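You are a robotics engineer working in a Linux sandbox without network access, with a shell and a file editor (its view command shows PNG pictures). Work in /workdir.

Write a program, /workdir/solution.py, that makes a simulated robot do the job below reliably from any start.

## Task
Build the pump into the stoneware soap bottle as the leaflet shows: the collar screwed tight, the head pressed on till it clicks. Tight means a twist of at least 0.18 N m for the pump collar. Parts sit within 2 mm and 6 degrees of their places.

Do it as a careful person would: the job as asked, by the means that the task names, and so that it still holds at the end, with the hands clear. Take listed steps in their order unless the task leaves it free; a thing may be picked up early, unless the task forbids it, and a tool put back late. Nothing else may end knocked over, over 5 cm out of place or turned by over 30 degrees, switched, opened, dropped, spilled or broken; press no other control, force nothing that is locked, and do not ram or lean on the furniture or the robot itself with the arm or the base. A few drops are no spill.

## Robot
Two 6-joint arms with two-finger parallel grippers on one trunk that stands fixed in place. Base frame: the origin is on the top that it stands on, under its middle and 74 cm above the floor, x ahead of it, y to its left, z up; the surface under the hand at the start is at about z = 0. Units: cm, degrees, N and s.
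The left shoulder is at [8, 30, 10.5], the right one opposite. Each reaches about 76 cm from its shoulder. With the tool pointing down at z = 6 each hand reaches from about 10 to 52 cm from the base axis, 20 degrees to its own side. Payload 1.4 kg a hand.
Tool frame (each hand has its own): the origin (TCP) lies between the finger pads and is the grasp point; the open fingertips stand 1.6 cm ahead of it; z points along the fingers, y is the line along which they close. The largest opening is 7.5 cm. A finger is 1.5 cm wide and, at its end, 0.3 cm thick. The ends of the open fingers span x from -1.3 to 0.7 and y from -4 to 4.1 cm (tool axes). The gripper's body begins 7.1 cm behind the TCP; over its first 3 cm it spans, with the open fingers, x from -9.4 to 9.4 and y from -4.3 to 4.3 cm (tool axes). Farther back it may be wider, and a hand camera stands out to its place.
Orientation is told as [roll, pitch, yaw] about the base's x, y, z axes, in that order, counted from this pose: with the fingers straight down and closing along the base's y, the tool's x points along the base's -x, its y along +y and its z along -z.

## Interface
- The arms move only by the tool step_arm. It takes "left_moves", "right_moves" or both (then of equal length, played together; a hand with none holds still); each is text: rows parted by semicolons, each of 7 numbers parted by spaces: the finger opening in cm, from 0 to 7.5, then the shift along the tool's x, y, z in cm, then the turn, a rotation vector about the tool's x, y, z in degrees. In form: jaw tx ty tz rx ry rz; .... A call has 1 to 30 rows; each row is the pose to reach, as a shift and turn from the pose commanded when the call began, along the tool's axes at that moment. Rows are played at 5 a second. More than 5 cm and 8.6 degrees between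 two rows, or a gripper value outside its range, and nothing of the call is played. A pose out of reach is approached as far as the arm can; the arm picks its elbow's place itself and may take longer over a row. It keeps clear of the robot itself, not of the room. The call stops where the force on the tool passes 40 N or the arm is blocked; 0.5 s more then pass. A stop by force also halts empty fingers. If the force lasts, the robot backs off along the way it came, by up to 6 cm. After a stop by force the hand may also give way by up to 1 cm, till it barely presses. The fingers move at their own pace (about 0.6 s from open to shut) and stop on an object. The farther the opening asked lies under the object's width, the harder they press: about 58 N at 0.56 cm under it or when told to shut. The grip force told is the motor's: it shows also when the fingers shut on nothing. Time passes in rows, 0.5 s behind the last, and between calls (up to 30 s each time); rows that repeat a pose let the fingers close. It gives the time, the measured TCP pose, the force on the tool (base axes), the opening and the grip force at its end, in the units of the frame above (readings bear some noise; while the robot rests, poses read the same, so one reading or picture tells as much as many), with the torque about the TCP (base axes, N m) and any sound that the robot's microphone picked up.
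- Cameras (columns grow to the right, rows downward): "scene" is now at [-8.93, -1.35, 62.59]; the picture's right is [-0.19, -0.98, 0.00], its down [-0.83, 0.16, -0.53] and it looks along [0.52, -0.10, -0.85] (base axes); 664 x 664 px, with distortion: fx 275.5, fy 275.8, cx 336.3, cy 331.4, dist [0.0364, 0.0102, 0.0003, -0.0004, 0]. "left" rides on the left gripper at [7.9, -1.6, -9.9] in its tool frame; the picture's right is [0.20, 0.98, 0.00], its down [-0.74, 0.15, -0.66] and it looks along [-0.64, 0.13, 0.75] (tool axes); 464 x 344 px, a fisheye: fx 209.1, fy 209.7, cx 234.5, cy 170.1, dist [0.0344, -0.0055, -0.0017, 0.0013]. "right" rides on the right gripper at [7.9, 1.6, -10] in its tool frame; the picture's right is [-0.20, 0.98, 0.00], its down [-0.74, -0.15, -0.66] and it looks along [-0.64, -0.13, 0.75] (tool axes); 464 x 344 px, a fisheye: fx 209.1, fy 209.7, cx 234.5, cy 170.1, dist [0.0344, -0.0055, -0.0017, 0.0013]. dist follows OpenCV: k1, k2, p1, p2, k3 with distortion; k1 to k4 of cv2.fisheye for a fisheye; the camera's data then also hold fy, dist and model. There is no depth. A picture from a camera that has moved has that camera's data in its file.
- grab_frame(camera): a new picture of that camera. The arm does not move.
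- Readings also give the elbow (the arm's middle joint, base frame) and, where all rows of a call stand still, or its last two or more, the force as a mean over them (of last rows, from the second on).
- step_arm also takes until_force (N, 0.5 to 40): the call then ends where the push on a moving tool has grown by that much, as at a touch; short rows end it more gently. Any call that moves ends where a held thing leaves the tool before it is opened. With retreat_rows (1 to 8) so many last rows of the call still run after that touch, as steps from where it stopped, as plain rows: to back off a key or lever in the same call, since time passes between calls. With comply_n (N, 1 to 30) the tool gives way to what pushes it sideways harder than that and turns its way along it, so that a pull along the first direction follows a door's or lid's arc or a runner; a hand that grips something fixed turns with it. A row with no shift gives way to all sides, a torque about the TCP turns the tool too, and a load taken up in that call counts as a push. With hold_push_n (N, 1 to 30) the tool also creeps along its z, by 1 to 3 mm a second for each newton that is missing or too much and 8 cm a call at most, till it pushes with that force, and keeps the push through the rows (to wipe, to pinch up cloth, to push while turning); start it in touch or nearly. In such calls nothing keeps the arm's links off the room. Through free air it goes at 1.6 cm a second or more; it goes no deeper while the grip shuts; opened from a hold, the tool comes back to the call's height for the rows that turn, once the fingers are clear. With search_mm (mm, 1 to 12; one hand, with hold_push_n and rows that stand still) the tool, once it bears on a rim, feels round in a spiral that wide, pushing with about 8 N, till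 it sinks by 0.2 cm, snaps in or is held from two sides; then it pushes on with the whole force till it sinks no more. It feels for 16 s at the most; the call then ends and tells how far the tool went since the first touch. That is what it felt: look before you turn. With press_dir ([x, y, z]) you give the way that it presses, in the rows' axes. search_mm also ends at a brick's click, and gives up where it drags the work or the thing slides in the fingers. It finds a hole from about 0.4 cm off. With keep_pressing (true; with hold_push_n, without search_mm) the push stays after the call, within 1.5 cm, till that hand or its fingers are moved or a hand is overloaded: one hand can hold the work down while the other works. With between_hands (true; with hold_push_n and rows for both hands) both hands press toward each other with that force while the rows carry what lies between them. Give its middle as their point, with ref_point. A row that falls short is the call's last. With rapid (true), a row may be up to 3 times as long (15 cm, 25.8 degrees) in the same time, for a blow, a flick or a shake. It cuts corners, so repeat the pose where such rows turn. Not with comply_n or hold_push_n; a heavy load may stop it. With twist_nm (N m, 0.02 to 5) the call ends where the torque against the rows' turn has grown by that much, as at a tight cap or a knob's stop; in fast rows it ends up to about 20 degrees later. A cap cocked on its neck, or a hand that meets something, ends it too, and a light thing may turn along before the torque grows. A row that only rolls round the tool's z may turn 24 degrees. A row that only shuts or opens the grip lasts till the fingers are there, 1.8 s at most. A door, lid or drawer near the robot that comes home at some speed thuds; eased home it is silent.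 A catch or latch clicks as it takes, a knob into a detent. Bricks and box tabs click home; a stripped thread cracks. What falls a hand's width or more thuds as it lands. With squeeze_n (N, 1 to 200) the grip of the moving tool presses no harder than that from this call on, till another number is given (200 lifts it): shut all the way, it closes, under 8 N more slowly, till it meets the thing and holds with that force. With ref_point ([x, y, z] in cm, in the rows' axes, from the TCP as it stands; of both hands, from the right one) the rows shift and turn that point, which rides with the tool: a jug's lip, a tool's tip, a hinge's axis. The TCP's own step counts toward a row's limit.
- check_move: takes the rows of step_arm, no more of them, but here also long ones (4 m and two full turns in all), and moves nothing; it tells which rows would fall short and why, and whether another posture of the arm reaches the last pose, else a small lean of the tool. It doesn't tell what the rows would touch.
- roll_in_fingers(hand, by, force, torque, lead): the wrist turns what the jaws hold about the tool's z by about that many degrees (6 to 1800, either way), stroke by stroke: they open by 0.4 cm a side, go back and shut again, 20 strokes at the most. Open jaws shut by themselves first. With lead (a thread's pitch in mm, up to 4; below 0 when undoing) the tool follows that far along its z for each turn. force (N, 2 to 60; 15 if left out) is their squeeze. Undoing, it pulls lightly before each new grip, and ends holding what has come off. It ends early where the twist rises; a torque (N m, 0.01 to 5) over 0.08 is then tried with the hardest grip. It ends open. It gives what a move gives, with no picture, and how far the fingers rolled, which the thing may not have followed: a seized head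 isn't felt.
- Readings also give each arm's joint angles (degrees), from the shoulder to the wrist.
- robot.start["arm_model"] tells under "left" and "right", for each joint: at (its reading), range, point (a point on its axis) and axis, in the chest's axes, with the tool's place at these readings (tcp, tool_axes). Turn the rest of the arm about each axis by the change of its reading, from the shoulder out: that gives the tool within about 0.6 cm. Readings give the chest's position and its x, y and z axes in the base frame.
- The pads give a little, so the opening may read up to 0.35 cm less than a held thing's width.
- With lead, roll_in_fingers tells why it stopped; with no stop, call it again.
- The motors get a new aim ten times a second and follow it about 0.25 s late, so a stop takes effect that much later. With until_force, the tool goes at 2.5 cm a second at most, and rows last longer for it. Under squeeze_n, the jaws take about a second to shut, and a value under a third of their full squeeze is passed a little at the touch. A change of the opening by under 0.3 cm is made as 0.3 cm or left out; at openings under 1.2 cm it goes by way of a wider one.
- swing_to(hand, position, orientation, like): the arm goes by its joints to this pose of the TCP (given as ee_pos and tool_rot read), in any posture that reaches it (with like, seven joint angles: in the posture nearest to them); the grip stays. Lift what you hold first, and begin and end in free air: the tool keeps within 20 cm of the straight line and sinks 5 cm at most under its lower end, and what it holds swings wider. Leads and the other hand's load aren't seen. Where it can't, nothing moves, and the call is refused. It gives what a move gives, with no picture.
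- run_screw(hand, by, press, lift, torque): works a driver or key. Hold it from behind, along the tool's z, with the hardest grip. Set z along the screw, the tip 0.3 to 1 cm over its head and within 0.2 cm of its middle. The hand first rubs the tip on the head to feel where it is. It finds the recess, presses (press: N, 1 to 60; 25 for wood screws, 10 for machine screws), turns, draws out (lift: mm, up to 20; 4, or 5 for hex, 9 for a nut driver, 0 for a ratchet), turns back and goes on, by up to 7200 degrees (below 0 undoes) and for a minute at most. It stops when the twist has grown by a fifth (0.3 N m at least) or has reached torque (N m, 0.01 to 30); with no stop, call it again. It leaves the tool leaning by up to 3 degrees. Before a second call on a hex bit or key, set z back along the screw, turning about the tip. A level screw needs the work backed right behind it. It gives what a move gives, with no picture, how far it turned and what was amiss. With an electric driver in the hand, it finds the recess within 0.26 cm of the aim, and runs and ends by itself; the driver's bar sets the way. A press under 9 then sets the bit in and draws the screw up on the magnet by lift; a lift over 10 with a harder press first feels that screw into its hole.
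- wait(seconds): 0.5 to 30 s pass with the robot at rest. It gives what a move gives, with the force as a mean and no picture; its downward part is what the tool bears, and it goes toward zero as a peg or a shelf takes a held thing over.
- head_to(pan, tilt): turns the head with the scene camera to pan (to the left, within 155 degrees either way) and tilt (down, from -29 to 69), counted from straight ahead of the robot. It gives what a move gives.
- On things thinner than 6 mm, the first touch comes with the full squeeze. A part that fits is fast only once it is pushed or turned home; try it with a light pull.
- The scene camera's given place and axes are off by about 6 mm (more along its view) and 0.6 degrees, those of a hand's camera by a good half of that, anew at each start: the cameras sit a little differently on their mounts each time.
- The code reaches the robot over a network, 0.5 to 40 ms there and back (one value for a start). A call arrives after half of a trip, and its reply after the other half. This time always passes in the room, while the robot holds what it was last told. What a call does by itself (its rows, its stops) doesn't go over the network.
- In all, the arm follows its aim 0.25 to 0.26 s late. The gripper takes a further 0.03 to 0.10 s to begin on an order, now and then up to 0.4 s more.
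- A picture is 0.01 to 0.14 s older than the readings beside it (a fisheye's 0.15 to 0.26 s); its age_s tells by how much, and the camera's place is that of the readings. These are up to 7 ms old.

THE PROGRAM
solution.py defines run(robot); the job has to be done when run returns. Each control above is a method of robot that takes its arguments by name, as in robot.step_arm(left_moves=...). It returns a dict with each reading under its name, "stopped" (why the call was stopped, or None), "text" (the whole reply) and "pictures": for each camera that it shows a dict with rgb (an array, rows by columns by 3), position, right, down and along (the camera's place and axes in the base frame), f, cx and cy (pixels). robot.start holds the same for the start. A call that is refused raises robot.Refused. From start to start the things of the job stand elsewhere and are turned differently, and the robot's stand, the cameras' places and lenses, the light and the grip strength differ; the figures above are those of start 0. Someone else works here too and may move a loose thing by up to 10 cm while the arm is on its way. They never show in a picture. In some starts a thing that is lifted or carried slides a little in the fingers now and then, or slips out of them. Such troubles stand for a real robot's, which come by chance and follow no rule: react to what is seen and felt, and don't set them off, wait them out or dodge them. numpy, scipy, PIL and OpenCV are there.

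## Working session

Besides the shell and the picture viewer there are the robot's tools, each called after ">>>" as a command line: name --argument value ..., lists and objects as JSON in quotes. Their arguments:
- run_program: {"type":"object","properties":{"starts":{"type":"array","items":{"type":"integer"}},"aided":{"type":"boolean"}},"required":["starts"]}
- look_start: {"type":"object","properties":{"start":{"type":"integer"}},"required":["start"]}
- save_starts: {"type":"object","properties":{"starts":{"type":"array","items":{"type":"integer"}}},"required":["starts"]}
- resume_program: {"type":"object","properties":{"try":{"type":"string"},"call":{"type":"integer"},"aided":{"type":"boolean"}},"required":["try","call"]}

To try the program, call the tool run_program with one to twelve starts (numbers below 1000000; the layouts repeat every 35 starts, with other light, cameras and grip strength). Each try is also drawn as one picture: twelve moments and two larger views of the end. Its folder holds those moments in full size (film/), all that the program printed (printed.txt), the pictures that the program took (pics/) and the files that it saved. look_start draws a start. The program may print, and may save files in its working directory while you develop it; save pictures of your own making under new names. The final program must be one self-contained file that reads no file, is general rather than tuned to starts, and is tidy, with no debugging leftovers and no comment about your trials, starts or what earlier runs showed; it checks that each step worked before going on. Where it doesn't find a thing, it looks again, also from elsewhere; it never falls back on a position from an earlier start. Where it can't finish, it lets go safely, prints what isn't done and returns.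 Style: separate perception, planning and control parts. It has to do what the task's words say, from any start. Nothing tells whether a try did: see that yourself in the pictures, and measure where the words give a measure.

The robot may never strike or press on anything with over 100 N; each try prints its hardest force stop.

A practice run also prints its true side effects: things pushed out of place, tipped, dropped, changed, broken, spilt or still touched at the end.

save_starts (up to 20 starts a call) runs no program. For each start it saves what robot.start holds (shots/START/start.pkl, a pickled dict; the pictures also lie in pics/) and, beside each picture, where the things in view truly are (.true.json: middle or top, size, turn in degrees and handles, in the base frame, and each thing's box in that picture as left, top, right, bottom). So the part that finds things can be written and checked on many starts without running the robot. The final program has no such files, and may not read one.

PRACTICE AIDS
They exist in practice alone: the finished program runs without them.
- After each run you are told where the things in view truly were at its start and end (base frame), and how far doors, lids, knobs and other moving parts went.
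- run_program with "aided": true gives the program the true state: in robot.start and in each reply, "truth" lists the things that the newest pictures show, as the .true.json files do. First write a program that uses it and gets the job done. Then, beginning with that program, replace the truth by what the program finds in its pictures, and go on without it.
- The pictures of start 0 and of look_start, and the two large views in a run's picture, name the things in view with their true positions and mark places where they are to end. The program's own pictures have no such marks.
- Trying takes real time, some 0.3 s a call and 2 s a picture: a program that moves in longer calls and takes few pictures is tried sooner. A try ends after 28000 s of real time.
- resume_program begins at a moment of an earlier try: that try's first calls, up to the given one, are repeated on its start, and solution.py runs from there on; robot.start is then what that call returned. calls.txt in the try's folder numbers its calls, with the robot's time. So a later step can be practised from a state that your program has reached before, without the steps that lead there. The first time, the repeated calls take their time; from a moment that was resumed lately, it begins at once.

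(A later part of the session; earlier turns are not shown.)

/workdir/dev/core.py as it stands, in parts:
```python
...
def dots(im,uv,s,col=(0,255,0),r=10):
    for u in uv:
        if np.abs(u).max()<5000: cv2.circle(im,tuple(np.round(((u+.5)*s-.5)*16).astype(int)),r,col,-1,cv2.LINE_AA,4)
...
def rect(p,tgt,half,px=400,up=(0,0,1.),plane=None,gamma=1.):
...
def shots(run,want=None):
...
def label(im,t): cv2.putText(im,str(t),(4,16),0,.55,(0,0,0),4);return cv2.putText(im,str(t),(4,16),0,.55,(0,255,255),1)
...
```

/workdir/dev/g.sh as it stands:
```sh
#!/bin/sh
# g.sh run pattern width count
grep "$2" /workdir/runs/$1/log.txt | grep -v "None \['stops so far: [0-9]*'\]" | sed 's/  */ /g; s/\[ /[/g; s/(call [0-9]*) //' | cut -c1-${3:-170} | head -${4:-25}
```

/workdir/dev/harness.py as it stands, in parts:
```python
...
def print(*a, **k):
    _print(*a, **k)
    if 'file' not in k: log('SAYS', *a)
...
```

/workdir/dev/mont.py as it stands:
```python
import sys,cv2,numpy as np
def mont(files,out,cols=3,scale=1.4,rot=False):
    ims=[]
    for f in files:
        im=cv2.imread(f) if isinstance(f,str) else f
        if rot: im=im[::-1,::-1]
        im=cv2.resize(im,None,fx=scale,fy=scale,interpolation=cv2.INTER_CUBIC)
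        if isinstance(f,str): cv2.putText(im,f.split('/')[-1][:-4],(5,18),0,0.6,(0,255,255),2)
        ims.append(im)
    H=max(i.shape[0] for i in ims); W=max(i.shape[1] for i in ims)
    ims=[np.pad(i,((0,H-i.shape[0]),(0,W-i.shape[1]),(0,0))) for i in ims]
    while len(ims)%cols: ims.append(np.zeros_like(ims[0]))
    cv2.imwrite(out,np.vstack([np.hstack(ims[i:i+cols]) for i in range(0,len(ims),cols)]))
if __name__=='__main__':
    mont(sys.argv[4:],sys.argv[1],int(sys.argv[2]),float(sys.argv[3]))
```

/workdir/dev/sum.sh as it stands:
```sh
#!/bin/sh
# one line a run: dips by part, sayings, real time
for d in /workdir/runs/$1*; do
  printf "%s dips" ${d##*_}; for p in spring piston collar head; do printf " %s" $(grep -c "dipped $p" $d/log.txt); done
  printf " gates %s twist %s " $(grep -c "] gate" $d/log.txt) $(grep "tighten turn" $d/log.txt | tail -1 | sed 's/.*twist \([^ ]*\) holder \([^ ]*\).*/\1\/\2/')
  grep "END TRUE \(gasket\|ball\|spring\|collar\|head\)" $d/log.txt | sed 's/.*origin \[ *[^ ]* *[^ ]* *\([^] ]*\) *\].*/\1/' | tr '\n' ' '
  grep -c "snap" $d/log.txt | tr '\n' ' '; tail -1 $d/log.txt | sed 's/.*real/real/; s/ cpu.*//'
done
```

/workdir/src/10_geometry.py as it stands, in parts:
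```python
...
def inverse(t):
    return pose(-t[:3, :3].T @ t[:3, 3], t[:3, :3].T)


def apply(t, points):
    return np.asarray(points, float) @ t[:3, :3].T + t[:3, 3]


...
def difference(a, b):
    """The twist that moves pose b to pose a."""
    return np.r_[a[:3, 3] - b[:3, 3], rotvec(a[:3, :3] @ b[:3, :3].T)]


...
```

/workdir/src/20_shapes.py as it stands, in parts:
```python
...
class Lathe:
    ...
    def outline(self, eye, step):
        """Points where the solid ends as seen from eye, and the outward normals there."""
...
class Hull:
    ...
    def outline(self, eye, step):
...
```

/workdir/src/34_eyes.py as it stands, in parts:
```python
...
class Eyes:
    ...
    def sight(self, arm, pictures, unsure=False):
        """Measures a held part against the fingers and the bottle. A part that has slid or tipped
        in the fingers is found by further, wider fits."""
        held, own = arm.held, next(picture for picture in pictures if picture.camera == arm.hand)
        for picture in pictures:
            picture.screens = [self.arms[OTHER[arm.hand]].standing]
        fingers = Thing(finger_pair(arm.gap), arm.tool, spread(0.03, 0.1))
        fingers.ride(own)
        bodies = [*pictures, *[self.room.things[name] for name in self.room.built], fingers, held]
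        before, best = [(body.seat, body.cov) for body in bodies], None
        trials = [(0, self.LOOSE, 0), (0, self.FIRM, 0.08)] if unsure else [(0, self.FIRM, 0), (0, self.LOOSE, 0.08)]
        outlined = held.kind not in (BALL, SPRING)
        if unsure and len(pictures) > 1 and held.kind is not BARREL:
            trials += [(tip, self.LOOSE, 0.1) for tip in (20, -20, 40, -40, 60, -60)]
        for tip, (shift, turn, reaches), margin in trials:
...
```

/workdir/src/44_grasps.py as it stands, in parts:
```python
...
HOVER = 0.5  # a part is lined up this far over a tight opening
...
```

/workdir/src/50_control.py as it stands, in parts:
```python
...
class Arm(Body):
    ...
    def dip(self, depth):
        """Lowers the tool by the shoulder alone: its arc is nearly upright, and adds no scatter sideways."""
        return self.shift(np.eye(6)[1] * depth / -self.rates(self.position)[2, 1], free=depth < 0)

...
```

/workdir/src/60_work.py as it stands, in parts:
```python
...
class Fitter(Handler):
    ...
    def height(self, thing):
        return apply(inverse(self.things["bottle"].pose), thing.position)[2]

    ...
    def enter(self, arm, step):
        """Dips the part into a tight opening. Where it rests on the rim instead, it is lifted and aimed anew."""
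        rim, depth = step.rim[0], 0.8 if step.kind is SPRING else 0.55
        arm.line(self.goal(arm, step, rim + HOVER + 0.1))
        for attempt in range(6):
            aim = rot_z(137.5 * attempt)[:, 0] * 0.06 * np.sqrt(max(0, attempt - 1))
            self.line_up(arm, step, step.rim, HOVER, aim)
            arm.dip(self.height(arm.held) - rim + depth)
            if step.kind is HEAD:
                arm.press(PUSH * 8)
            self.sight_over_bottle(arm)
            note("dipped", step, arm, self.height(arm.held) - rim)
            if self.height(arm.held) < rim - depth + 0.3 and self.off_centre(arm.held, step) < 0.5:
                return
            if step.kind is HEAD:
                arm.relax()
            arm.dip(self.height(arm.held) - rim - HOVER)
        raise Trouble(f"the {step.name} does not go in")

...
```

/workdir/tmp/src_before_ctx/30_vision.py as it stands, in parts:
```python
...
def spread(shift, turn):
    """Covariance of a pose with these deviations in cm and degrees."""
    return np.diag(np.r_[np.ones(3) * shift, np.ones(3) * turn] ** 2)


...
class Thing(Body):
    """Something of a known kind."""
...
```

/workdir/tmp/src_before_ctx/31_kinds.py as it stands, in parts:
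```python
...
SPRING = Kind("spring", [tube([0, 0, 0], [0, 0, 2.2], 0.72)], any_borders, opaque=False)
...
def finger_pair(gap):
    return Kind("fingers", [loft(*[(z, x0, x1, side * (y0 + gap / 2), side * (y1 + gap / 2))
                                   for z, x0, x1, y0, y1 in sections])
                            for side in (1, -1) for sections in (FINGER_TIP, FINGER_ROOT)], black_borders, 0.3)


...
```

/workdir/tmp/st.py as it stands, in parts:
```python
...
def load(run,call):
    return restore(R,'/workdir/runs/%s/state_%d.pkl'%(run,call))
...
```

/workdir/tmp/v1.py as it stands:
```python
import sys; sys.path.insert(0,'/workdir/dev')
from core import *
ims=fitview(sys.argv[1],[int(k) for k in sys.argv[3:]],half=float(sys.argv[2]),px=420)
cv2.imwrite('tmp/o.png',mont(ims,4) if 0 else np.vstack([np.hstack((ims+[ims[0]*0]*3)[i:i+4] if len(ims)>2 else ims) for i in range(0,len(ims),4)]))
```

View /workdir/tmp/o.png

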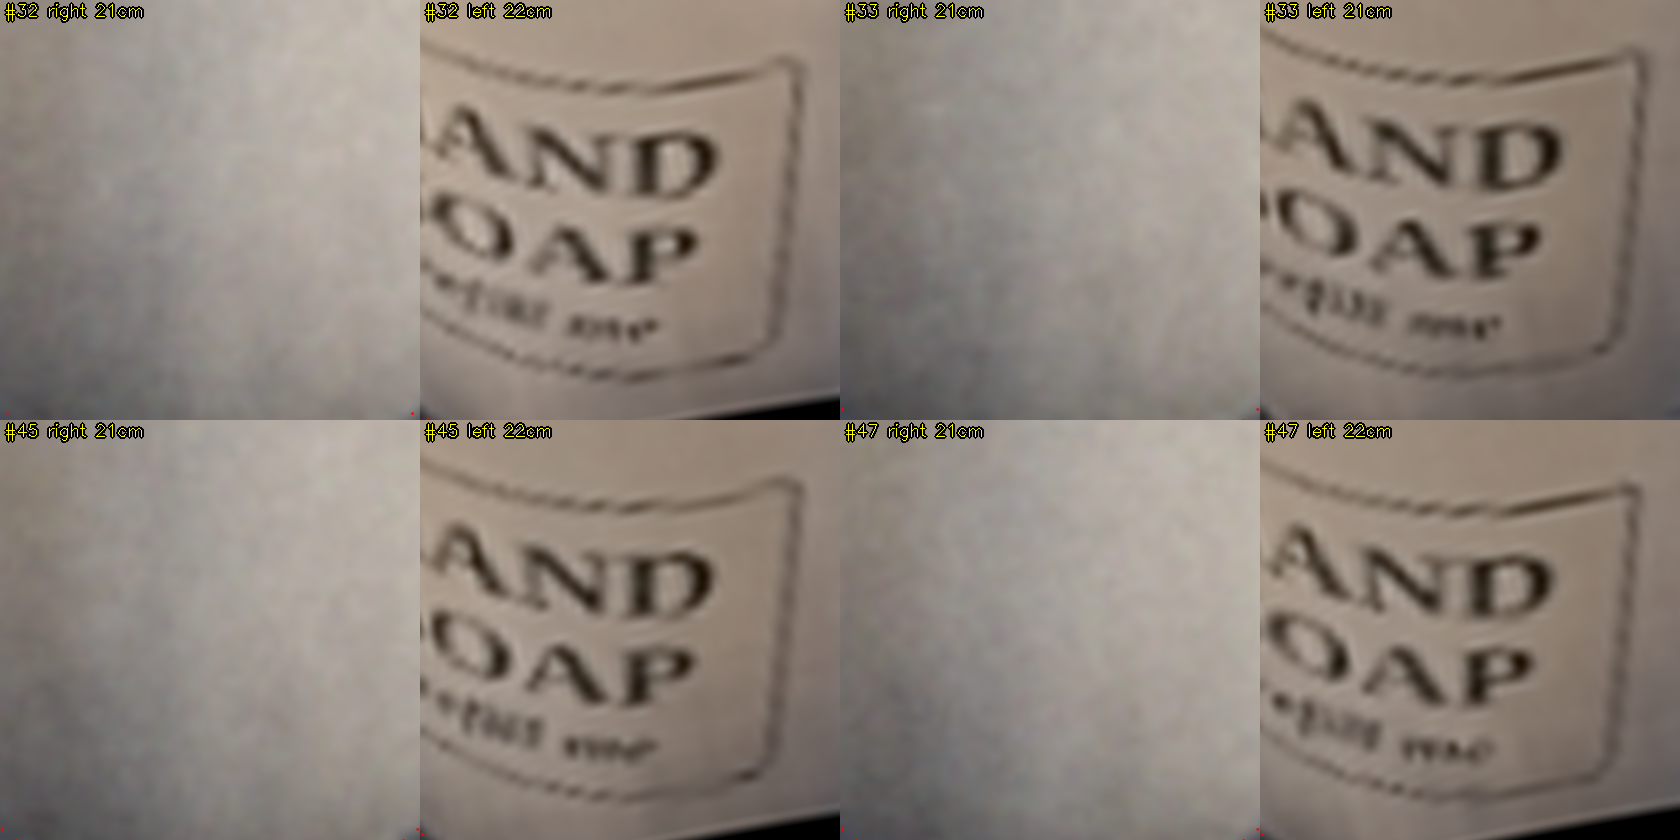

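```bash
cd /workdir; grep -n "Z'" dev/core.py | cut -c1-250; Z=12.5 python3 tmp/v1.py 025_start6 2.2 32 45; python3 -c "
import cv2; im=cv2.imread('/workdir/tmp/o.png'); cv2.imwrite('/workdir/tmp/o.png',cv2.resize(im,None,fx=.8,fy=.8,interpolation=cv2.INTER_AREA))"; sh dev/g.sh 025_start6 "measured #3[2] \|measured #45" 330
```

```text
[236 376s] measured #32 pics [103, 104] | bottle 0.82/301 t0.1 err [-0.03 0.24 0. ] | barrel 0.56/168 t0.4 err [-0.03 0.28 -0.02] | spring 0.49/60 t0.9 err [0.09 0.05 -0.12]
[291 417s] measured #45 pics [129, 130] | bottle 0.82/300 t0.0 err [-0.04 0.2 0. ] | barrel 0.57/169 t0.4 err [-0.02 0.23 -0.03] | spring 0.47/60 t1.2 err [-0.03 -0.01 -0.31] T12
```

View /workdir/tmp/o.png

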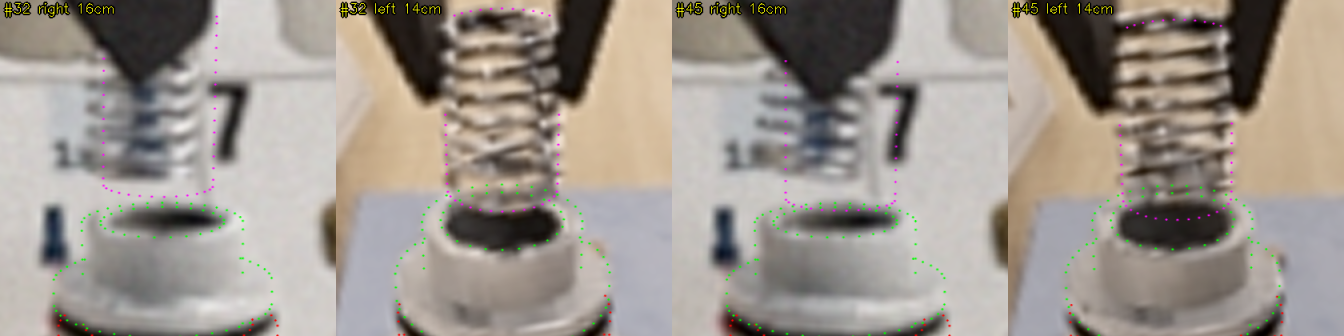

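```bash
cd /workdir; Z=13.6 python3 tmp/v1.py 025_start6 2.6 28 29 30 31; python3 -c "
import cv2,numpy as np; im=cv2.imread('/workdir/tmp/o.png'); im=np.hstack([im[:420,:420],im[:420,840:1260],im[420:,:420],im[420:,840:1260]]); cv2.imwrite('/workdir/tmp/o.png',cv2.resize(im,None,fx=.8,fy=.8,interpolation=cv2.INTER_AREA))"; sh dev/g.sh 025_start6 "measured #2[789] \|measured #3[01] " 330 | sed 's/| bottle.*| barrel/barrel/'; cat tmp/s15.py | head -50
```

```text
[208 348s] measured #27 pics [93] barrel 0.59/85 t0.2 err [-0.09 0.2 -0.05]
[213 354s] measured #28 pics [95, 96] barrel 0.68/161 t0.2 err [-0.02 0.21 -0.03] | spring 0.45/60 t0.7 err [0.04 0.25 0.1 ] T2
[217 358s] measured #29 pics [97, 98] barrel 0.70/167 t0.2 err [-0.04 0.18 -0.05] | spring 0.44/60 t0.1 err [-0.02 0.16 0.04]
[221 361s] measured #30 pics [99, 100] barrel 0.65/169 t0.4 err [-0.03 0.26 -0.02] | spring 0.50/60 t0.4 err [0.08 0.04 -0.12] T2
[229 369s] measured #31 pics [101, 102] barrel 0.61/168 t0.4 err [-0.02 0.27 -0.02] | spring 0.50/60 t0.6 err [0.01 0.06 -0.16]
exec(open('tmp/s9.py').read().split("if __name__")[0])
def bench(mode,verbose=True):
    rnd=np.random.default_rng(0);E=[];n={};t0=time.time()
    for c in C:
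        ps,fingers,others=setup(c);h=c['centre'][2]-1.1-others[0].position[2]
        if c['tilt']>5 or h<12.6: continue
        n[c['run']]=n.get(c['run'],0)+1
        if n[c['run']]>4: continue
        barrel=[o for o in others if o.kind is BARREL][0];R=fingers.pose[:3,:3];x=unit(np.cross(R[:,1],UP))
        off=rnd.normal(size=2)*.2;t=Thing(SPRING,pose(c['centre']-UP*1.1+off[0]*x+off[1]*UP))
        back=Picture(c['back']);back.pose=c["backat"];back.camera=ps[0].camera;back.screens=[Figure(h_,b['base'],b['angles'],b['gap']) for h_,b in c['backarms'].items()]
        sh=coil_shift(t,R[:,::2].T,ps,[fingers,barrel],back if mode else None)
        e=apply(t.pose,SPRING.middle)+sh-c['centre'];E.append((e@x,e[2],n[c['run']],c['run']))
    A=np.array([e[:3] for e in E])
    for name,sel in (('all',A[:,2]>0),('1st',A[:,2]==1),('2nd',A[:,2]==2),('later',A[:,2]>2)):
        a=A[sel,:2];print(mode,name,len(a),'mean',a.mean(0),'sd',a.std(0),'max',abs(a).max(0))
    if verbose: print([(r[1:3]+r[9:],k,round(x,2),round(z,2)) for x,z,k,r in E if abs(x)>.17 or abs(z)>.25],(time.time()-t0)/len(E))
if __name__=='__main__': bench(0);bench(1)
```

View /workdir/tmp/o.png

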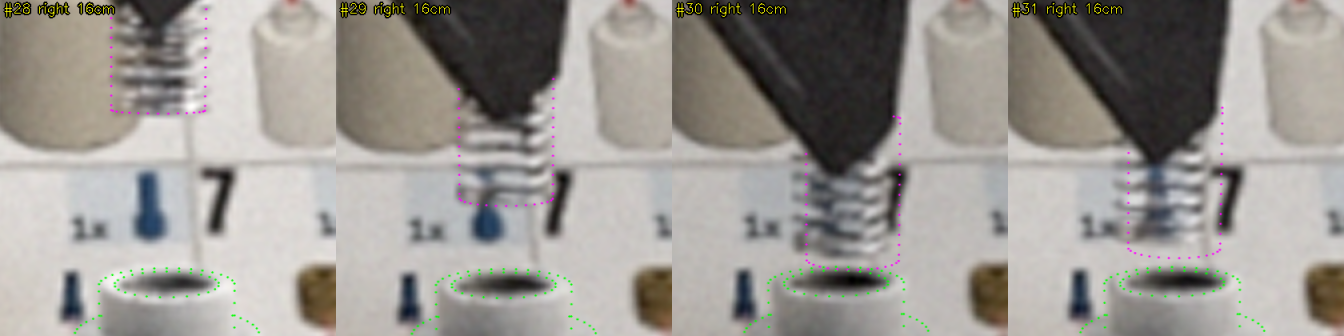

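```bash
cd /workdir; cat > tmp/t6.py <<'E'
import sys; sys.path.insert(0,'/workdir/dev')
from core import *
run='025_start6'
F=pickle.load(open('runs/%s/trace.pkl'%run,'rb'))['fits']
P={p.index:p for p in shots(run,lambda i,s:93<=i<=106)}
for k in range(28,34):
    f=F[k]; sp=[t for t in f['things'] if t[0]=='spring'][0][1]; (i0,w),(i1,own)=f['pictures']
    tool=own@inverse(P[i1].s['arms']['left']['mount'])
    print(k,'seat',apply(inverse(tool)@sp,SPRING.middle),'own cam fit-develop',difference(own,P[i1].pose),'watcher',difference(w,P[i0].pose),'bottle',f['things'][0][1][:3,3])
E
python3 tmp/t6.py
```

```text
28 seat [ 0.53 -0.01  1.52] own cam fit-develop [ 0.02 -0.03 -0.07 -0.    0.09  0.03] watcher [ 0.04  0.06  0.07 -0.05  0.11 -0.08] bottle [41.74  3.67  1.2 ]
29 seat [ 0.45 -0.01  1.77] own cam fit-develop [-0.01  0.01 -0.01 -0.02 -0.02 -0.04] watcher [ 0.03 -0.03  0.04  0.07  0.08  0.06] bottle [41.72  3.65  1.2 ]
30 seat [ 0.44 -0.    1.83] own cam fit-develop [ 0.03 -0.04 -0.1  -0.03  0.1  -0.01] watcher [0.02 0.04 0.13 0.07 0.18 0.05] bottle [41.73  3.69  1.2 ]
31 seat [ 0.44 -0.    1.83] own cam fit-develop [ 0.03 -0.04 -0.09 -0.02  0.07 -0.02] watcher [0.02 0.06 0.13 0.07 0.18 0.06] bottle [41.73  3.7   1.2 ]
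32 seat [0.43 0.01 1.83] own cam fit-develop [ 0.03 -0.04 -0.08 -0.02  0.07 -0.02] watcher [0.01 0.06 0.13 0.07 0.18 0.07] bottle [41.72  3.7   1.2 ]
33 seat [0.44 0.   1.83] own cam fit-develop [ 0.03 -0.01 -0.09 -0.03  0.09 -0.  ] watcher [0.02 0.02 0.11 0.07 0.16 0.04] bottle [41.72  3.66  1.2 ]
```

```bash
cd /workdir; cat >> tmp/t6.py <<'E'
ims=[]
for k in (28,29,30,31):
    f=F[k];(i0,w),(i1,own)=f['pictures'];p=copy.copy(P[i0]);p.pose=w;p.screens=[]
    tool=own@inverse(P[i1].s['arms']['left']['mount'])
    fg=Thing(finger_pair(P[i1].s['arms']['left']['gap']),tool)
    im,to=rect(p,apply(tool,[0,0,-1.0]),4.2,400,gamma=.7)
    X,N=fg.outline(p);dots(im,to(X),1,(0,255,0),12);ims.append(label(im,k))
cv2.imwrite('tmp/o.png',np.hstack(ims))
E
python3 tmp/t6.py >/dev/null
```

```text
(no output)
```

View /workdir/tmp/o.png

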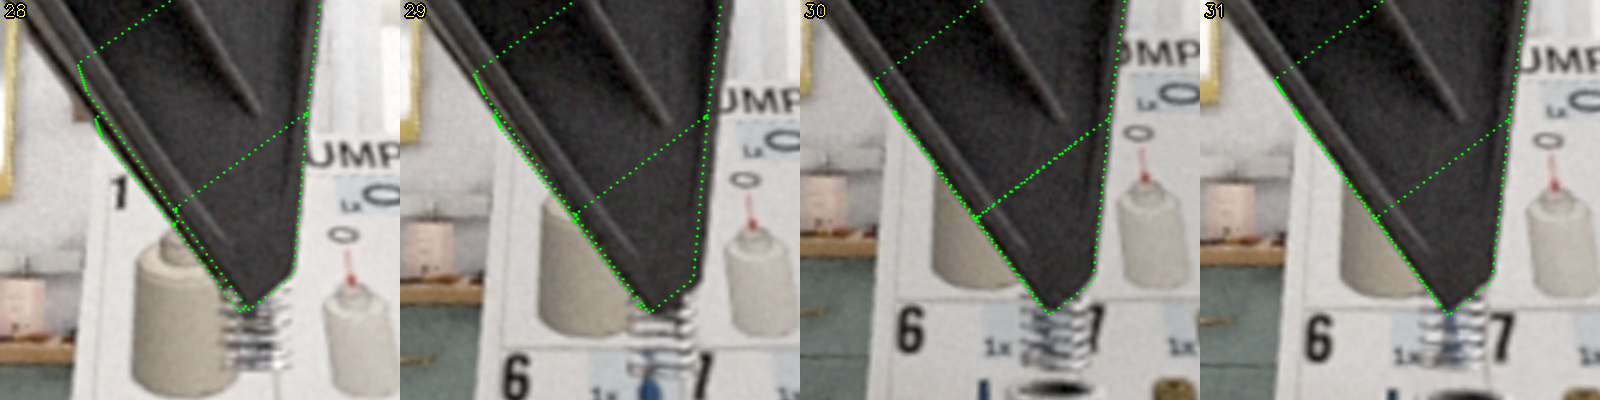

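```bash
cd /workdir; sed -i "s#Pool(4).map(one,sorted(glob.glob('runs/02\[45\]_start\*')))#Pool(2).map(one,[d[:-10] for d in sorted(glob.glob('runs/02[45]_start*/trace.pkl'))])#" tmp/f1.py; python3 tmp/f1.py 2>&1 | tail -12
```

```text
127
(0.03, 0.1) support 0.448 drop 0 sd [4.5 3.3 4.1] big 3
(0.06, 0.2) support 0.455 drop 0 sd [4.1 3.2 3.6] big 1
(0.1, 0.3) support 0.461 drop 0 sd [4.3 3.2 3.6] big 1
(0.15, 0.3) support 0.462 drop 0 sd [4.3 3.2 3.6] big 1
[[0.46 0.58 1.6  0.48 0.57 1.59 0.49 0.57 1.58 0.49 0.57 1.58]
 [0.44 0.51 1.81 0.44 0.56 1.58 0.44 0.56 1.57 0.44 0.56 1.56]
 [0.51 0.55 1.59 0.5  0.54 1.57 0.51 0.54 1.56 0.51 0.54 1.56]
 [0.5  0.52 1.56 0.5  0.51 1.54 0.51 0.51 1.53 0.5  0.51 1.53]]
```

```bash
cd /workdir; cat > tmp/e.py <<'E'
import sys; sys.path.insert(0,'tmp'); from ed import sub
sub('34_eyes.py','fingers = Thing(finger_pair(arm.gap), arm.tool, spread(0.03, 0.1))','fingers = Thing(finger_pair(arm.gap), arm.tool, spread(0.08, 0.25))')
sub('60_work.py','''        rim, depth = step.rim[0], 0.8 if step.kind is SPRING else 0.55
''','''        rim, (depth, lift) = step.rim[0], (0.8, 1.3) if step.kind is SPRING else (0.55, HOVER)
''')
sub('60_work.py','''            arm.dip(self.height(arm.held) - rim - HOVER)''','''            arm.dip(self.height(arm.held) - rim - lift)''')
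E
python3 tmp/e.py; sh dev/build.sh dev/harness.py
```

```text
(no output)
```

>>> run_program --starts '[45,29,30,32,49,51,53,56,58,59,38,50]' --aided true

```text
start 45: the program ran to its end; ended at 1072 s after 595 calls; force stops 0; side effects: none; picture: runs/033_start45/film.png
truly, at the start (base frame, cm): stoneware bottle middle [34.1, -2.6, 6.4], turned 151.0 degrees; neck gasket middle [27.5, -0.2, 2.3], turned -92.0 degrees; pump barrel middle [43.1, 6.4, 2.2], turned 36.0 degrees; valve ball middle [26.6, -15.7, 2.9], turned -92.0 degrees; pump spring middle [22.4, -8.8, 2.3], turned 26.0 degrees; pump piston middle [33.5, -10.0, 3.0], turned -24.0 degrees; pump collar middle [27.6, 8.6, 2.7], turned 118.0 degrees; pump head middle [42.4, -28.2, 2.3], turned 43.0 degrees; blue work board middle [32.8, -7.9, 2.4], turned -92.0 degrees; salts carton middle [54.5, 55.5, 1.0], turned -175.0 degrees; soap pump leaflet middle [65.3, -6.1, 13.3], turned -89.0 degrees; lavender soap middle [54.0, 63.5, 1.1], turned 175.0 degrees; nail brush middle [66.0, 55.5, 1.1], turned 170.0 degrees; gift box leaflet middle [35.1, 70.0, 13.3], turned 90.0 degrees; balm tin middle [65.5, 63.5, 1.0], turned 90.0 degrees
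truly, at the end (base frame, cm): stoneware bottle middle [34.1, -2.7, 6.4], turned 149.0 degrees; pump piston middle [34.2, -2.6, 13.4], turned -161.0 degrees; pump collar middle [34.1, -2.7, 11.9], turned 147.0 degrees; pump head middle [35.3, -1.6, 15.3], turned 132.0 degrees; blue work board middle [32.8, -7.9, 2.4], turned -92.0 degrees; gift box leaflet middle [35.1, 70.0, 13.3], turned 90.0 degrees; salts carton middle [54.5, 55.5, 1.0], turned -175.0 degrees
the head is not where it was seen
The pump is built.

start 29: the simulator could not run this start; take another

start 30: the simulator could not run this start; take another

start 32: the program ran to its end; ended at 1019 s after 574 calls; force stops 0; side effects: none; picture: runs/033_start32/film.png
truly, at the start (base frame, cm): stoneware bottle middle [31.1, -7.8, 6.4], turned 15.0 degrees; neck gasket middle [22.9, -1.7, 2.3], turned -89.0 degrees; pump barrel middle [24.4, 10.2, 2.2], turned 59.0 degrees; pump spring middle [12.7, 2.1, 1.1], turned -113.0 degrees; pump piston middle [24.7, -7.8, 3.0], turned 104.0 degrees; pump collar middle [42.0, -7.2, 2.7], turned 151.0 degrees; pump head middle [30.1, -21.3, 2.3], turned -23.0 degrees; salts carton middle [49.5, 50.5, 1.0], turned -175.0 degrees; blue work board middle [28.5, -9.1, 2.4], turned -89.0 degrees; soap pump leaflet middle [59.9, -10.1, 13.3], turned -97.0 degrees; nail brush middle [61.0, 50.5, 1.1], turned 170.0 degrees; lavender soap middle [49.0, 58.5, 1.1], turned 175.0 degrees; gift box leaflet middle [30.1, 65.0, 13.3], turned 90.0 degrees; balm tin middle [60.5, 58.5, 1.0], turned 90.0 degrees; upper deck middle [13.5, 60.0, 1.0], turned -90.0 degrees; teal gift box inner wall middle [56.0, 67.9, 0.2],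 turned to -0.0 degrees (shut 90.0, open 0.0)
truly, at the end (base frame, cm): stoneware bottle middle [31.1, -7.8, 6.4], turned 14.0 degrees; pump piston middle [31.1, -7.8, 13.4], turned -15.0 degrees; pump collar middle [31.1, -7.8, 11.9], turned 84.0 degrees; pump head middle [29.6, -8.3, 15.4], turned -74.0 degrees; blue work board middle [28.5, -9.1, 2.4], turned -89.0 degrees; upper deck middle [13.5, 60.0, 1.0], turned -90.0 degrees; gift box leaflet middle [30.1, 65.0, 13.3], turned 90.0 degrees; salts carton middle [49.5, 50.5, 1.0], turned -175.0 degrees; lavender soap middle [49.0, 58.5, 1.1], turned 175.0 degrees; soap pump leaflet middle [59.9, -10.1, 13.3], turned -97.0 degrees
truly, parts that move: teal gift box inner wall turns from 90 (shut) to 0 (open) degrees: -0 at the start, -0 to -0 on the way, -0 at the end
The pump is built.

start 49: the program ran to its end; ended at 1355 s after 768 calls; force stops 0; side effects: none; picture: runs/033_start49/film.png
truly, at the start (base frame, cm): stoneware bottle middle [41.0, 12.0, 6.4], turned 63.0 degrees; neck gasket middle [28.2, 15.5, 2.3], turned -93.0 degrees; pump barrel middle [40.8, -4.2, 2.2], turned -149.0 degrees; pump spring middle [20.1, 0.3, 2.3], turned -94.0 degrees; pump piston middle [28.1, 7.2, 3.0], turned -170.0 degrees; pump collar middle [45.1, -6.7, 2.7], turned -72.0 degrees; pump head middle [20.7, -11.2, 2.3], turned -35.0 degrees; blue work board middle [33.3, 7.8, 2.4], turned -93.0 degrees; soap pump leaflet middle [64.7, 0.9, 13.3], turned -85.0 degrees; salts carton middle [54.5, 65.5, 1.0], turned -175.0 degrees
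truly, at the end (base frame, cm): stoneware bottle middle [41.1, 12.0, 6.4], turned 58.0 degrees; pump piston middle [41.1, 12.0, 13.4], turned 136.0 degrees; pump collar middle [41.1, 12.0, 11.9], turned -149.0 degrees; pump head middle [39.6, 12.0, 15.4], turned -90.0 degrees; blue work board middle [33.3, 7.7, 2.4], turned -93.0 degrees
the gasket does not sit in its place
the spring is not where it was seen
The pump is built.

start 51: the program ran to its end; ended at 1409 s after 764 calls; force stops 0; side effects: none; picture: runs/033_start51/film.png
truly, at the start (base frame, cm): stoneware bottle middle [40.8, -3.5, 6.4], turned 79.0 degrees; neck gasket middle [27.0, 7.1, 2.3], turned -92.0 degrees; pump barrel middle [27.9, 11.6, 2.2], turned 94.0 degrees; valve ball middle [25.9, -8.4, 2.9], turned -92.0 degrees; pump spring middle [48.2, -15.7, 1.1], turned -176.0 degrees; pump piston middle [36.8, 7.6, 3.0], turned -101.0 degrees; pump collar middle [22.7, -23.0, 1.8], turned -176.0 degrees; pump head middle [42.7, 11.7, 2.3], turned 27.0 degrees; salts carton middle [54.5, 55.5, 1.0], turned -175.0 degrees; blue work board middle [32.2, -0.6, 2.4], turned -92.0 degrees; soap pump leaflet middle [61.7, 3.8, 13.3], turned -89.0 degrees; lavender soap middle [54.0, 63.5, 1.1], turned 175.0 degrees; nail brush middle [66.0, 55.5, 1.1], turned 170.0 degrees; gift box leaflet middle [35.1, 70.0, 13.3], turned 90.0 degrees; balm tin middle [65.5, 63.5, 1.0], turned 90.0 degrees
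truly, at the end (base frame, cm): stoneware bottle middle [40.6, -3.5, 6.4], turned 75.0 degrees; pump piston middle [40.6, -3.5, 13.4], turned -95.0 degrees; pump collar middle [40.6, -3.5, 11.9], turned -121.0 degrees; pump head middle [42.7, 11.7, 2.3], turned 27.0 degrees; boat funnel middle [9.5, 58.5, 2.2], turned -90.0 degrees; blue work board middle [32.2, -0.6, 2.4], turned -92.0 degrees; upper deck middle [18.5, 65.0, 1.0], turned -90.0 degrees; boat funnel middle [9.5, 64.0, 2.2], turned -90.0 degrees; salts carton middle [54.5, 55.5, 1.0], turned -175.0 degrees; gift box leaflet middle [35.1, 70.0, 13.3], turned 90.0 degrees
the left arm finds no way
the left arm finds no way
the left arm finds no way
the left arm finds no way
the left arm finds no way
the left arm finds no way
the left arm finds no way
the left arm finds no way
the left arm finds no way
the left arm finds no way
the left arm finds no way
the left arm finds no way
the left arm finds no way
the left arm finds no way
the left arm finds no way
the head could not be fitted
Not done: head

start 53: the simulator could not run this start; take another

start 56: the program ran to its end; ended at 1092 s after 614 calls; force stops 0; side effects: none; picture: runs/033_start56/film.png
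truly, at the start (base frame, cm): stoneware bottle middle [35.8, -5.2, 6.4], turned 74.0 degrees; neck gasket middle [26.7, 6.4, 2.3], turned -90.0 degrees; pump barrel middle [44.1, -6.9, 2.2], turned -48.0 degrees; valve ball middle [26.2, -9.1, 2.9], turned -90.0 degrees; pump spring middle [45.3, 0.1, 2.3], turned 113.0 degrees; pump piston middle [32.3, 7.6, 3.0], turned 157.0 degrees; pump collar middle [45.4, -15.8, 2.7], turned 178.0 degrees; pump head middle [16.4, -16.2, 1.4], turned -87.0 degrees; salts carton middle [54.5, 55.5, 1.0], turned -175.0 degrees; blue work board middle [32.2, -1.2, 2.4], turned -90.0 degrees; soap pump leaflet middle [65.2, -7.8, 13.3], turned -89.0 degrees; lavender soap middle [54.0, 63.5, 1.1], turned 175.0 degrees; nail brush middle [66.0, 55.5, 1.1], turned 170.0 degrees; gift box leaflet middle [35.1, 70.0, 13.3], turned 90.0 degrees; balm tin middle [65.5, 63.5, 1.0], turned 90.0 degrees
truly, at the end (base frame, cm): stoneware bottle middle [35.8, -5.1, 6.4], turned 72.0 degrees; pump piston middle [35.9, -5.1, 13.4], turned 82.0 degrees; pump collar middle [35.8, -5.1, 11.9], turned 109.0 degrees; pump head middle [37.4, -4.7, 15.3], turned 103.0 degrees; blue work board middle [32.2, -1.1, 2.4], turned -90.0 degrees; gift box leaflet middle [35.1, 70.0, 13.3], turned 90.0 degrees; salts carton middle [54.5, 55.5, 1.0], turned -175.0 degrees
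the collar is not where it was seen
The pump is built.

start 58: the program ran to its end; ended at 1097 s after 607 calls; force stops 0; side effects: none; picture: runs/033_start58/film.png
truly, at the start (base frame, cm): stoneware bottle middle [40.8, 10.2, 6.4], turned 60.0 degrees; neck gasket middle [27.8, 11.4, 2.3], turned -90.0 degrees; pump barrel middle [44.4, -6.5, 2.2], turned 28.0 degrees; valve ball middle [27.3, -4.1, 2.9], turned -90.0 degrees; pump spring middle [19.7, 15.5, 2.3], turned -170.0 degrees; pump piston middle [28.9, 0.0, 3.0], turned -118.0 degrees; pump collar middle [42.2, -19.1, 1.9], turned 4.0 degrees; pump head middle [33.6, -14.0, 2.3], turned 92.0 degrees; blue work board middle [33.3, 3.9, 2.4], turned -90.0 degrees; soap pump leaflet middle [62.9, 6.8, 13.3], turned -87.0 degrees; salts carton middle [54.5, 65.5, 1.0], turned -175.0 degrees
truly, at the end (base frame, cm): stoneware bottle middle [40.8, 10.2, 6.4], turned 55.0 degrees; pump piston middle [40.8, 10.2, 13.4], turned -84.0 degrees; pump collar middle [40.8, 10.2, 11.9], turned 52.0 degrees; pump head middle [42.4, 10.3, 15.3], turned 93.0 degrees; blue work board middle [33.3, 3.9, 2.4], turned -90.0 degrees; soap pump leaflet middle [62.9, 6.8, 13.3], turned -87.0 degrees
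The pump is built.

start 59: the simulator could not run this start; take another

start 38: the simulator could not run this start; take another

start 50: the program ran to its end; ended at 1126 s after 631 calls; force stops 0; side effects: none; picture: runs/033_start50/film.png
truly, at the start (base frame, cm): stoneware bottle middle [34.1, 2.4, 6.4], turned -30.0 degrees; neck gasket middle [27.8, 14.4, 2.3], turned -94.0 degrees; pump barrel middle [42.0, -5.6, 2.2], turned -2.0 degrees; valve ball middle [26.2, -1.0, 2.9], turned -94.0 degrees; pump spring middle [16.4, 13.0, 0.7], turned -82.0 degrees; pump piston middle [34.5, 17.1, 3.0], turned -122.0 degrees; pump collar middle [21.5, -14.6, 2.0], turned 53.0 degrees; pump head middle [21.8, 23.5, 2.3], turned -135.0 degrees; blue work board middle [32.7, 6.6, 2.4], turned -94.0 degrees; soap pump leaflet middle [60.5, 1.0, 13.3], turned -87.0 degrees; salts carton middle [54.5, 65.5, 1.0], turned -175.0 degrees
truly, at the end (base frame, cm): stoneware bottle middle [33.9, 2.3, 6.4], turned -36.0 degrees; pump piston middle [33.9, 2.2, 13.4], turned -160.0 degrees; pump collar middle [33.9, 2.3, 11.9], turned 53.0 degrees; pump head middle [32.4, 1.8, 15.4], turned -75.0 degrees; blue work board middle [32.7, 6.6, 2.4], turned -94.0 degrees
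the head is not where it was seen
The pump is built.
```

```bash
cd /workdir; sh dev/sum.sh 033 | cut -c1-170; for s in 29 30 53 59 38; do echo "== $s: $(ls runs/033_start$s 2>/dev/null | tr '\n' ' ')"; tail -2 runs/033_start$s/log.txt 2>/dev/null | cut -c1-170; done; free -m | head -2; df -h /workdir | tail -1; du -sh runs
```

```text
start29 dips 1 1 1 0 gates 22 twist  0 [524 869s] found bottle NONE
start30 dips 1 1 1 0 gates 22 twist 0.100/-0.078 0 [503 806s] stroke collar [9.21] lag [-0.5   1.25 -1.47  1.31  1.02 -0.85] TRUE collar origin [0.   0.   9.23] tilt 0 ya
start32 dips 1 1 1 1 gates 24 twist 0.453/-0.387 10.46 7.6 8.3 9.23 13.1 1 real 4669 s
start38 dips 1 1 1 0 gates 22 twist 0.077/-0.033 0 [500 773s] stroke collar [9.22] lag [-0.47 -1.17  0.82 -0.97  0.83 -0.39] TRUE collar origin [0.   0.   9.23] tilt 0 ya
start45 dips 1 1 1 1 gates 23 twist 0.448/-0.407 10.46 7.6 8.3 9.23 13. 1 real 4732 s
start49 dips 1 1 1 1 gates 25 twist 0.433/-0.369 10.46 7.6 8.3 9.23 13.1 1 real 5545 s
start50 dips 1 1 1 1 gates 25 twist 0.444/-0.386 10.46 7.6 8.3 9.23 13.1 1 real 5017 s
start51 dips 1 1 1 0 gates 24 twist 0.480/-0.410 10.46 7.6 8.3 9.23 -0. 0 real 5313 s
start53 dips 20 0 0 0 gates 81 twist  0 [733 821s] SAYS the spring is not where it was seen
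start56 dips 1 1 1 1 gates 23 twist 0.532/-0.499 10.46 7.6 8.3 9.23 13. 1 real 4796 s
start58 dips 1 1 1 1 gates 23 twist 0.427/-0.348 10.46 7.6 8.3 9.23 13. 1 real 4903 s
start59 dips 1 1 1 0 gates 16 twist 0.098/-0.073 0 [485 809s]   tighten turn 30.2 twist 0.098 holder -0.073 read 29.9 F [-1.7  1.3  1. ] [-0.1 -0.5  0.9] M [-0.09 -0.06  
== 29: log.txt pics printed.txt solution.py state_193.pkl state_236.pkl state_293.pkl state_338.pkl state_37.pkl state_404.pkl state_516.pkl state_75.pkl 
[516 847s] TIGHTENING Strokes(cost=np.float64(2.0652470386576316), hand='left', lean=np.int64(80), spin=np.int64(0), angle=30) [40.99  3.54  7.23] [-0.21  0.79 -0.57]
[524 869s] found bottle NONE
== 30: log.txt pics printed.txt solution.py state_147.pkl state_185.pkl state_246.pkl state_294.pkl state_345.pkl state_37.pkl state_461.pkl state_88.pkl 
[503 806s]   measured #69 pics [190, 191] | bottle 0.85/234 t0.1 err [ 0.07 -0.05  0.02] | piston 0.67/94 t0.6 err [ 0.08  0.02 -0.1 ] | collar 0.71/331 t0.2 err [ 0.09 -
[503 806s] stroke collar [9.21] lag [-0.5   1.25 -1.47  1.31  1.02 -0.85] TRUE collar origin [0.   0.   9.23] tilt 0 yaw -168.0 (call 503) bottle [38.3, -6.0, 6.4] tilt 0
== 53: log.txt pics printed.txt solution.py state_141.pkl state_176.pkl state_38.pkl state_80.pkl 
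[730 814s] found spring fit 0.38 at [ 17.47 -42.22   0.66] t84 err [-14.75 -25.72  -1.53] T180
[733 821s] SAYS the spring is not where it was seen
== 59: log.txt pics printed.txt solution.py state_145.pkl state_192.pkl state_237.pkl state_283.pkl state_332.pkl state_38.pkl state_447.pkl state_71.pkl 
[483 807s]   tighten turn 29.7 twist 0.122 holder -0.026 read 29.1 F [-2.   0.7 -0.3] [1.6 1.  1.4] M [-0.02 -0.06  0.1 ] [ 0.06 -0.01 -0.04]
[485 809s]   tighten turn 30.2 twist 0.098 holder -0.073 read 29.9 F [-1.7  1.3  1. ] [-0.1 -0.5  0.9] M [-0.09 -0.06  0.08] [ 0.01 -0.05 -0.07]
== 38: log.txt pics printed.txt solution.py state_126.pkl state_162.pkl state_209.pkl state_261.pkl state_352.pkl state_37.pkl state_453.pkl state_80.pkl 
[500 773s]   measured #69 pics [188, 189] | bottle 0.91/296 t0.1 err [ 0.05 -0.06  0.02] | piston 0.65/108 t2.2 err [ 0.01 -0.03 -0.14] | collar 0.72/401 t0.2 err [ 0.07 
[500 773s] stroke collar [9.22] lag [-0.47 -1.17  0.82 -0.97  0.83 -0.39] TRUE collar origin [0.   0.   9.23] tilt 0 yaw -21.0 (call 500) bottle [30.6, -13.7, 6.4] tilt 0
               total        used        free      shared  buff/cache   available
Mem:            3984         309        3740          13         117        3674
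/dev/vda        252G   12G   70G  15% /
9.7G	runs
```

```bash
cd /workdir; sed -n '/CHECKPOINT head/,$p' runs/033_start51/log.txt | sed 's/  */ /g' | cut -c1-160 | head -24; sh dev/g.sh 033_start49 "gate gasket\|SEAT gasket\|askew\|WAY gasket" 170 9
```

```text
[591 1053s] CHECKPOINT head 591
[592 1053s] found bottle NONE
[594 1060s] found bottle NONE
[596 1068s] rival head score 7.30 fit 0.80 t24 -> t25 support 0.62
[596 1068s] rival head score 6.32 fit 0.73 t38 -> t39 support 0.55
[596 1068s] rival head score 6.03 fit 0.73 t62 -> t57 support 0.41
[596 1068s] measured #76 pics [202] | head 0.61/105 t24.8 err [-0.13 0.05 0.23]
[599 1074s] rival head score 13.03 fit 0.79 t4 -> t0 support 0.75
[599 1074s] rival head score 12.63 fit 0.71 t109 -> t117 support 0.48
[599 1074s] rival head score 12.20 fit 0.76 t33 -> t20 support 0.65
[599 1074s] rival head score 11.05 fit 0.73 t65 -> t53 support 0.55
[599 1074s] measured #77 pics [202, 204] | head 0.76/224 t0.1 err [ 0.05 0.08 -0.01]
[599 1074s] WAY head cost 9.7 left 0 lean 0 open 3.8600000000000003 cpu 306
[601 1084s] no way left 2.0 0.06 2.49
[602 1084s] no way left 2.0 0.06 2.49
[603 1084s] no way left 1.2 0.06 2.49
[604 1084s] no way left 0.6 0.06 2.49
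[604 1084s] SAYS the left arm finds no way
[609 1094s] rival head score 6.80 fit 0.77 t28 -> t26 support 0.55
[609 1094s] rival head score 6.65 fit 0.78 t1 -> t0 support 0.65
[609 1094s] rival head score 6.08 fit 0.74 t32 -> t30 support 0.63
[609 1094s] rival head score 5.81 fit 0.71 t66 -> t60 support 0.38
[609 1094s] rival head score 5.79 fit 0.71 t61 -> t56 support 0.48
[609 1094s] measured #78 pics [210] | head 0.66/107 t0.1 err [0.08 0.09 0. ]
[41 77s] WAY gasket cost 0.2 left 0 lean 15 open 4.22 cpu 21
[65 114s] gate gasket off [0.02 -0.04 -0.1 ] turn [0.41 0.34 0. ] gap 2.85 TRUE gasket origin [0.1 -0.1 11.57] tilt 0 yaw -62.0 bottle [41.0, 12.0, 6.4] tilt 0 yaw 63.0
[69 117s] gate gasket off [0.06 -0.16 0.05] turn [-0.18 0.11 -0. ] gap 2.85 TRUE gasket origin [0.2 -0.2 10.77] tilt 1 yaw -62.0 bottle [41.0, 12.0, 6.4] tilt 0 yaw 63.0
[78 128s] gate gasket off [-0.09 0.14 0.02] turn [0.37 0.25 0. ] gap 2.85 TRUE gasket origin [0.1 0.1 10.77] tilt 1 yaw -61.0 bottle [41.0, 12.0, 6.4] tilt 0 yaw 63.0
[84 133s] gate gasket off [0.09 -0.05 0.06] turn [0.05 -0.12 0. ] gap 2.85 TRUE gasket origin [0.2 -0.1 10.77] tilt 0 yaw -62.0 bottle [41.0, 12.0, 6.4] tilt 0 yaw 63.0
[89 138s] gate gasket off [-0.04 -0.04 0.05] turn [-0.03 0.31 -0. ] gap 2.85 TRUE gasket origin [0.1 -0.1 10.77] tilt 0 yaw -61.0 bottle [41.0, 12.0, 6.4] tilt 0 yaw 63.0
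[94 144s] askew 0.83
[94 144s] SEAT gasket [1.02 -0.26 66.08] TRUE gasket origin [1.2 0. 10.07] tilt 68 yaw -2.0 bottle [41.0, 12.0, 6.4] tilt 0 yaw 63.0
[101 162s] WAY gasket cost 0.2 left 0 lean 83 open 4.22 cpu 34
```

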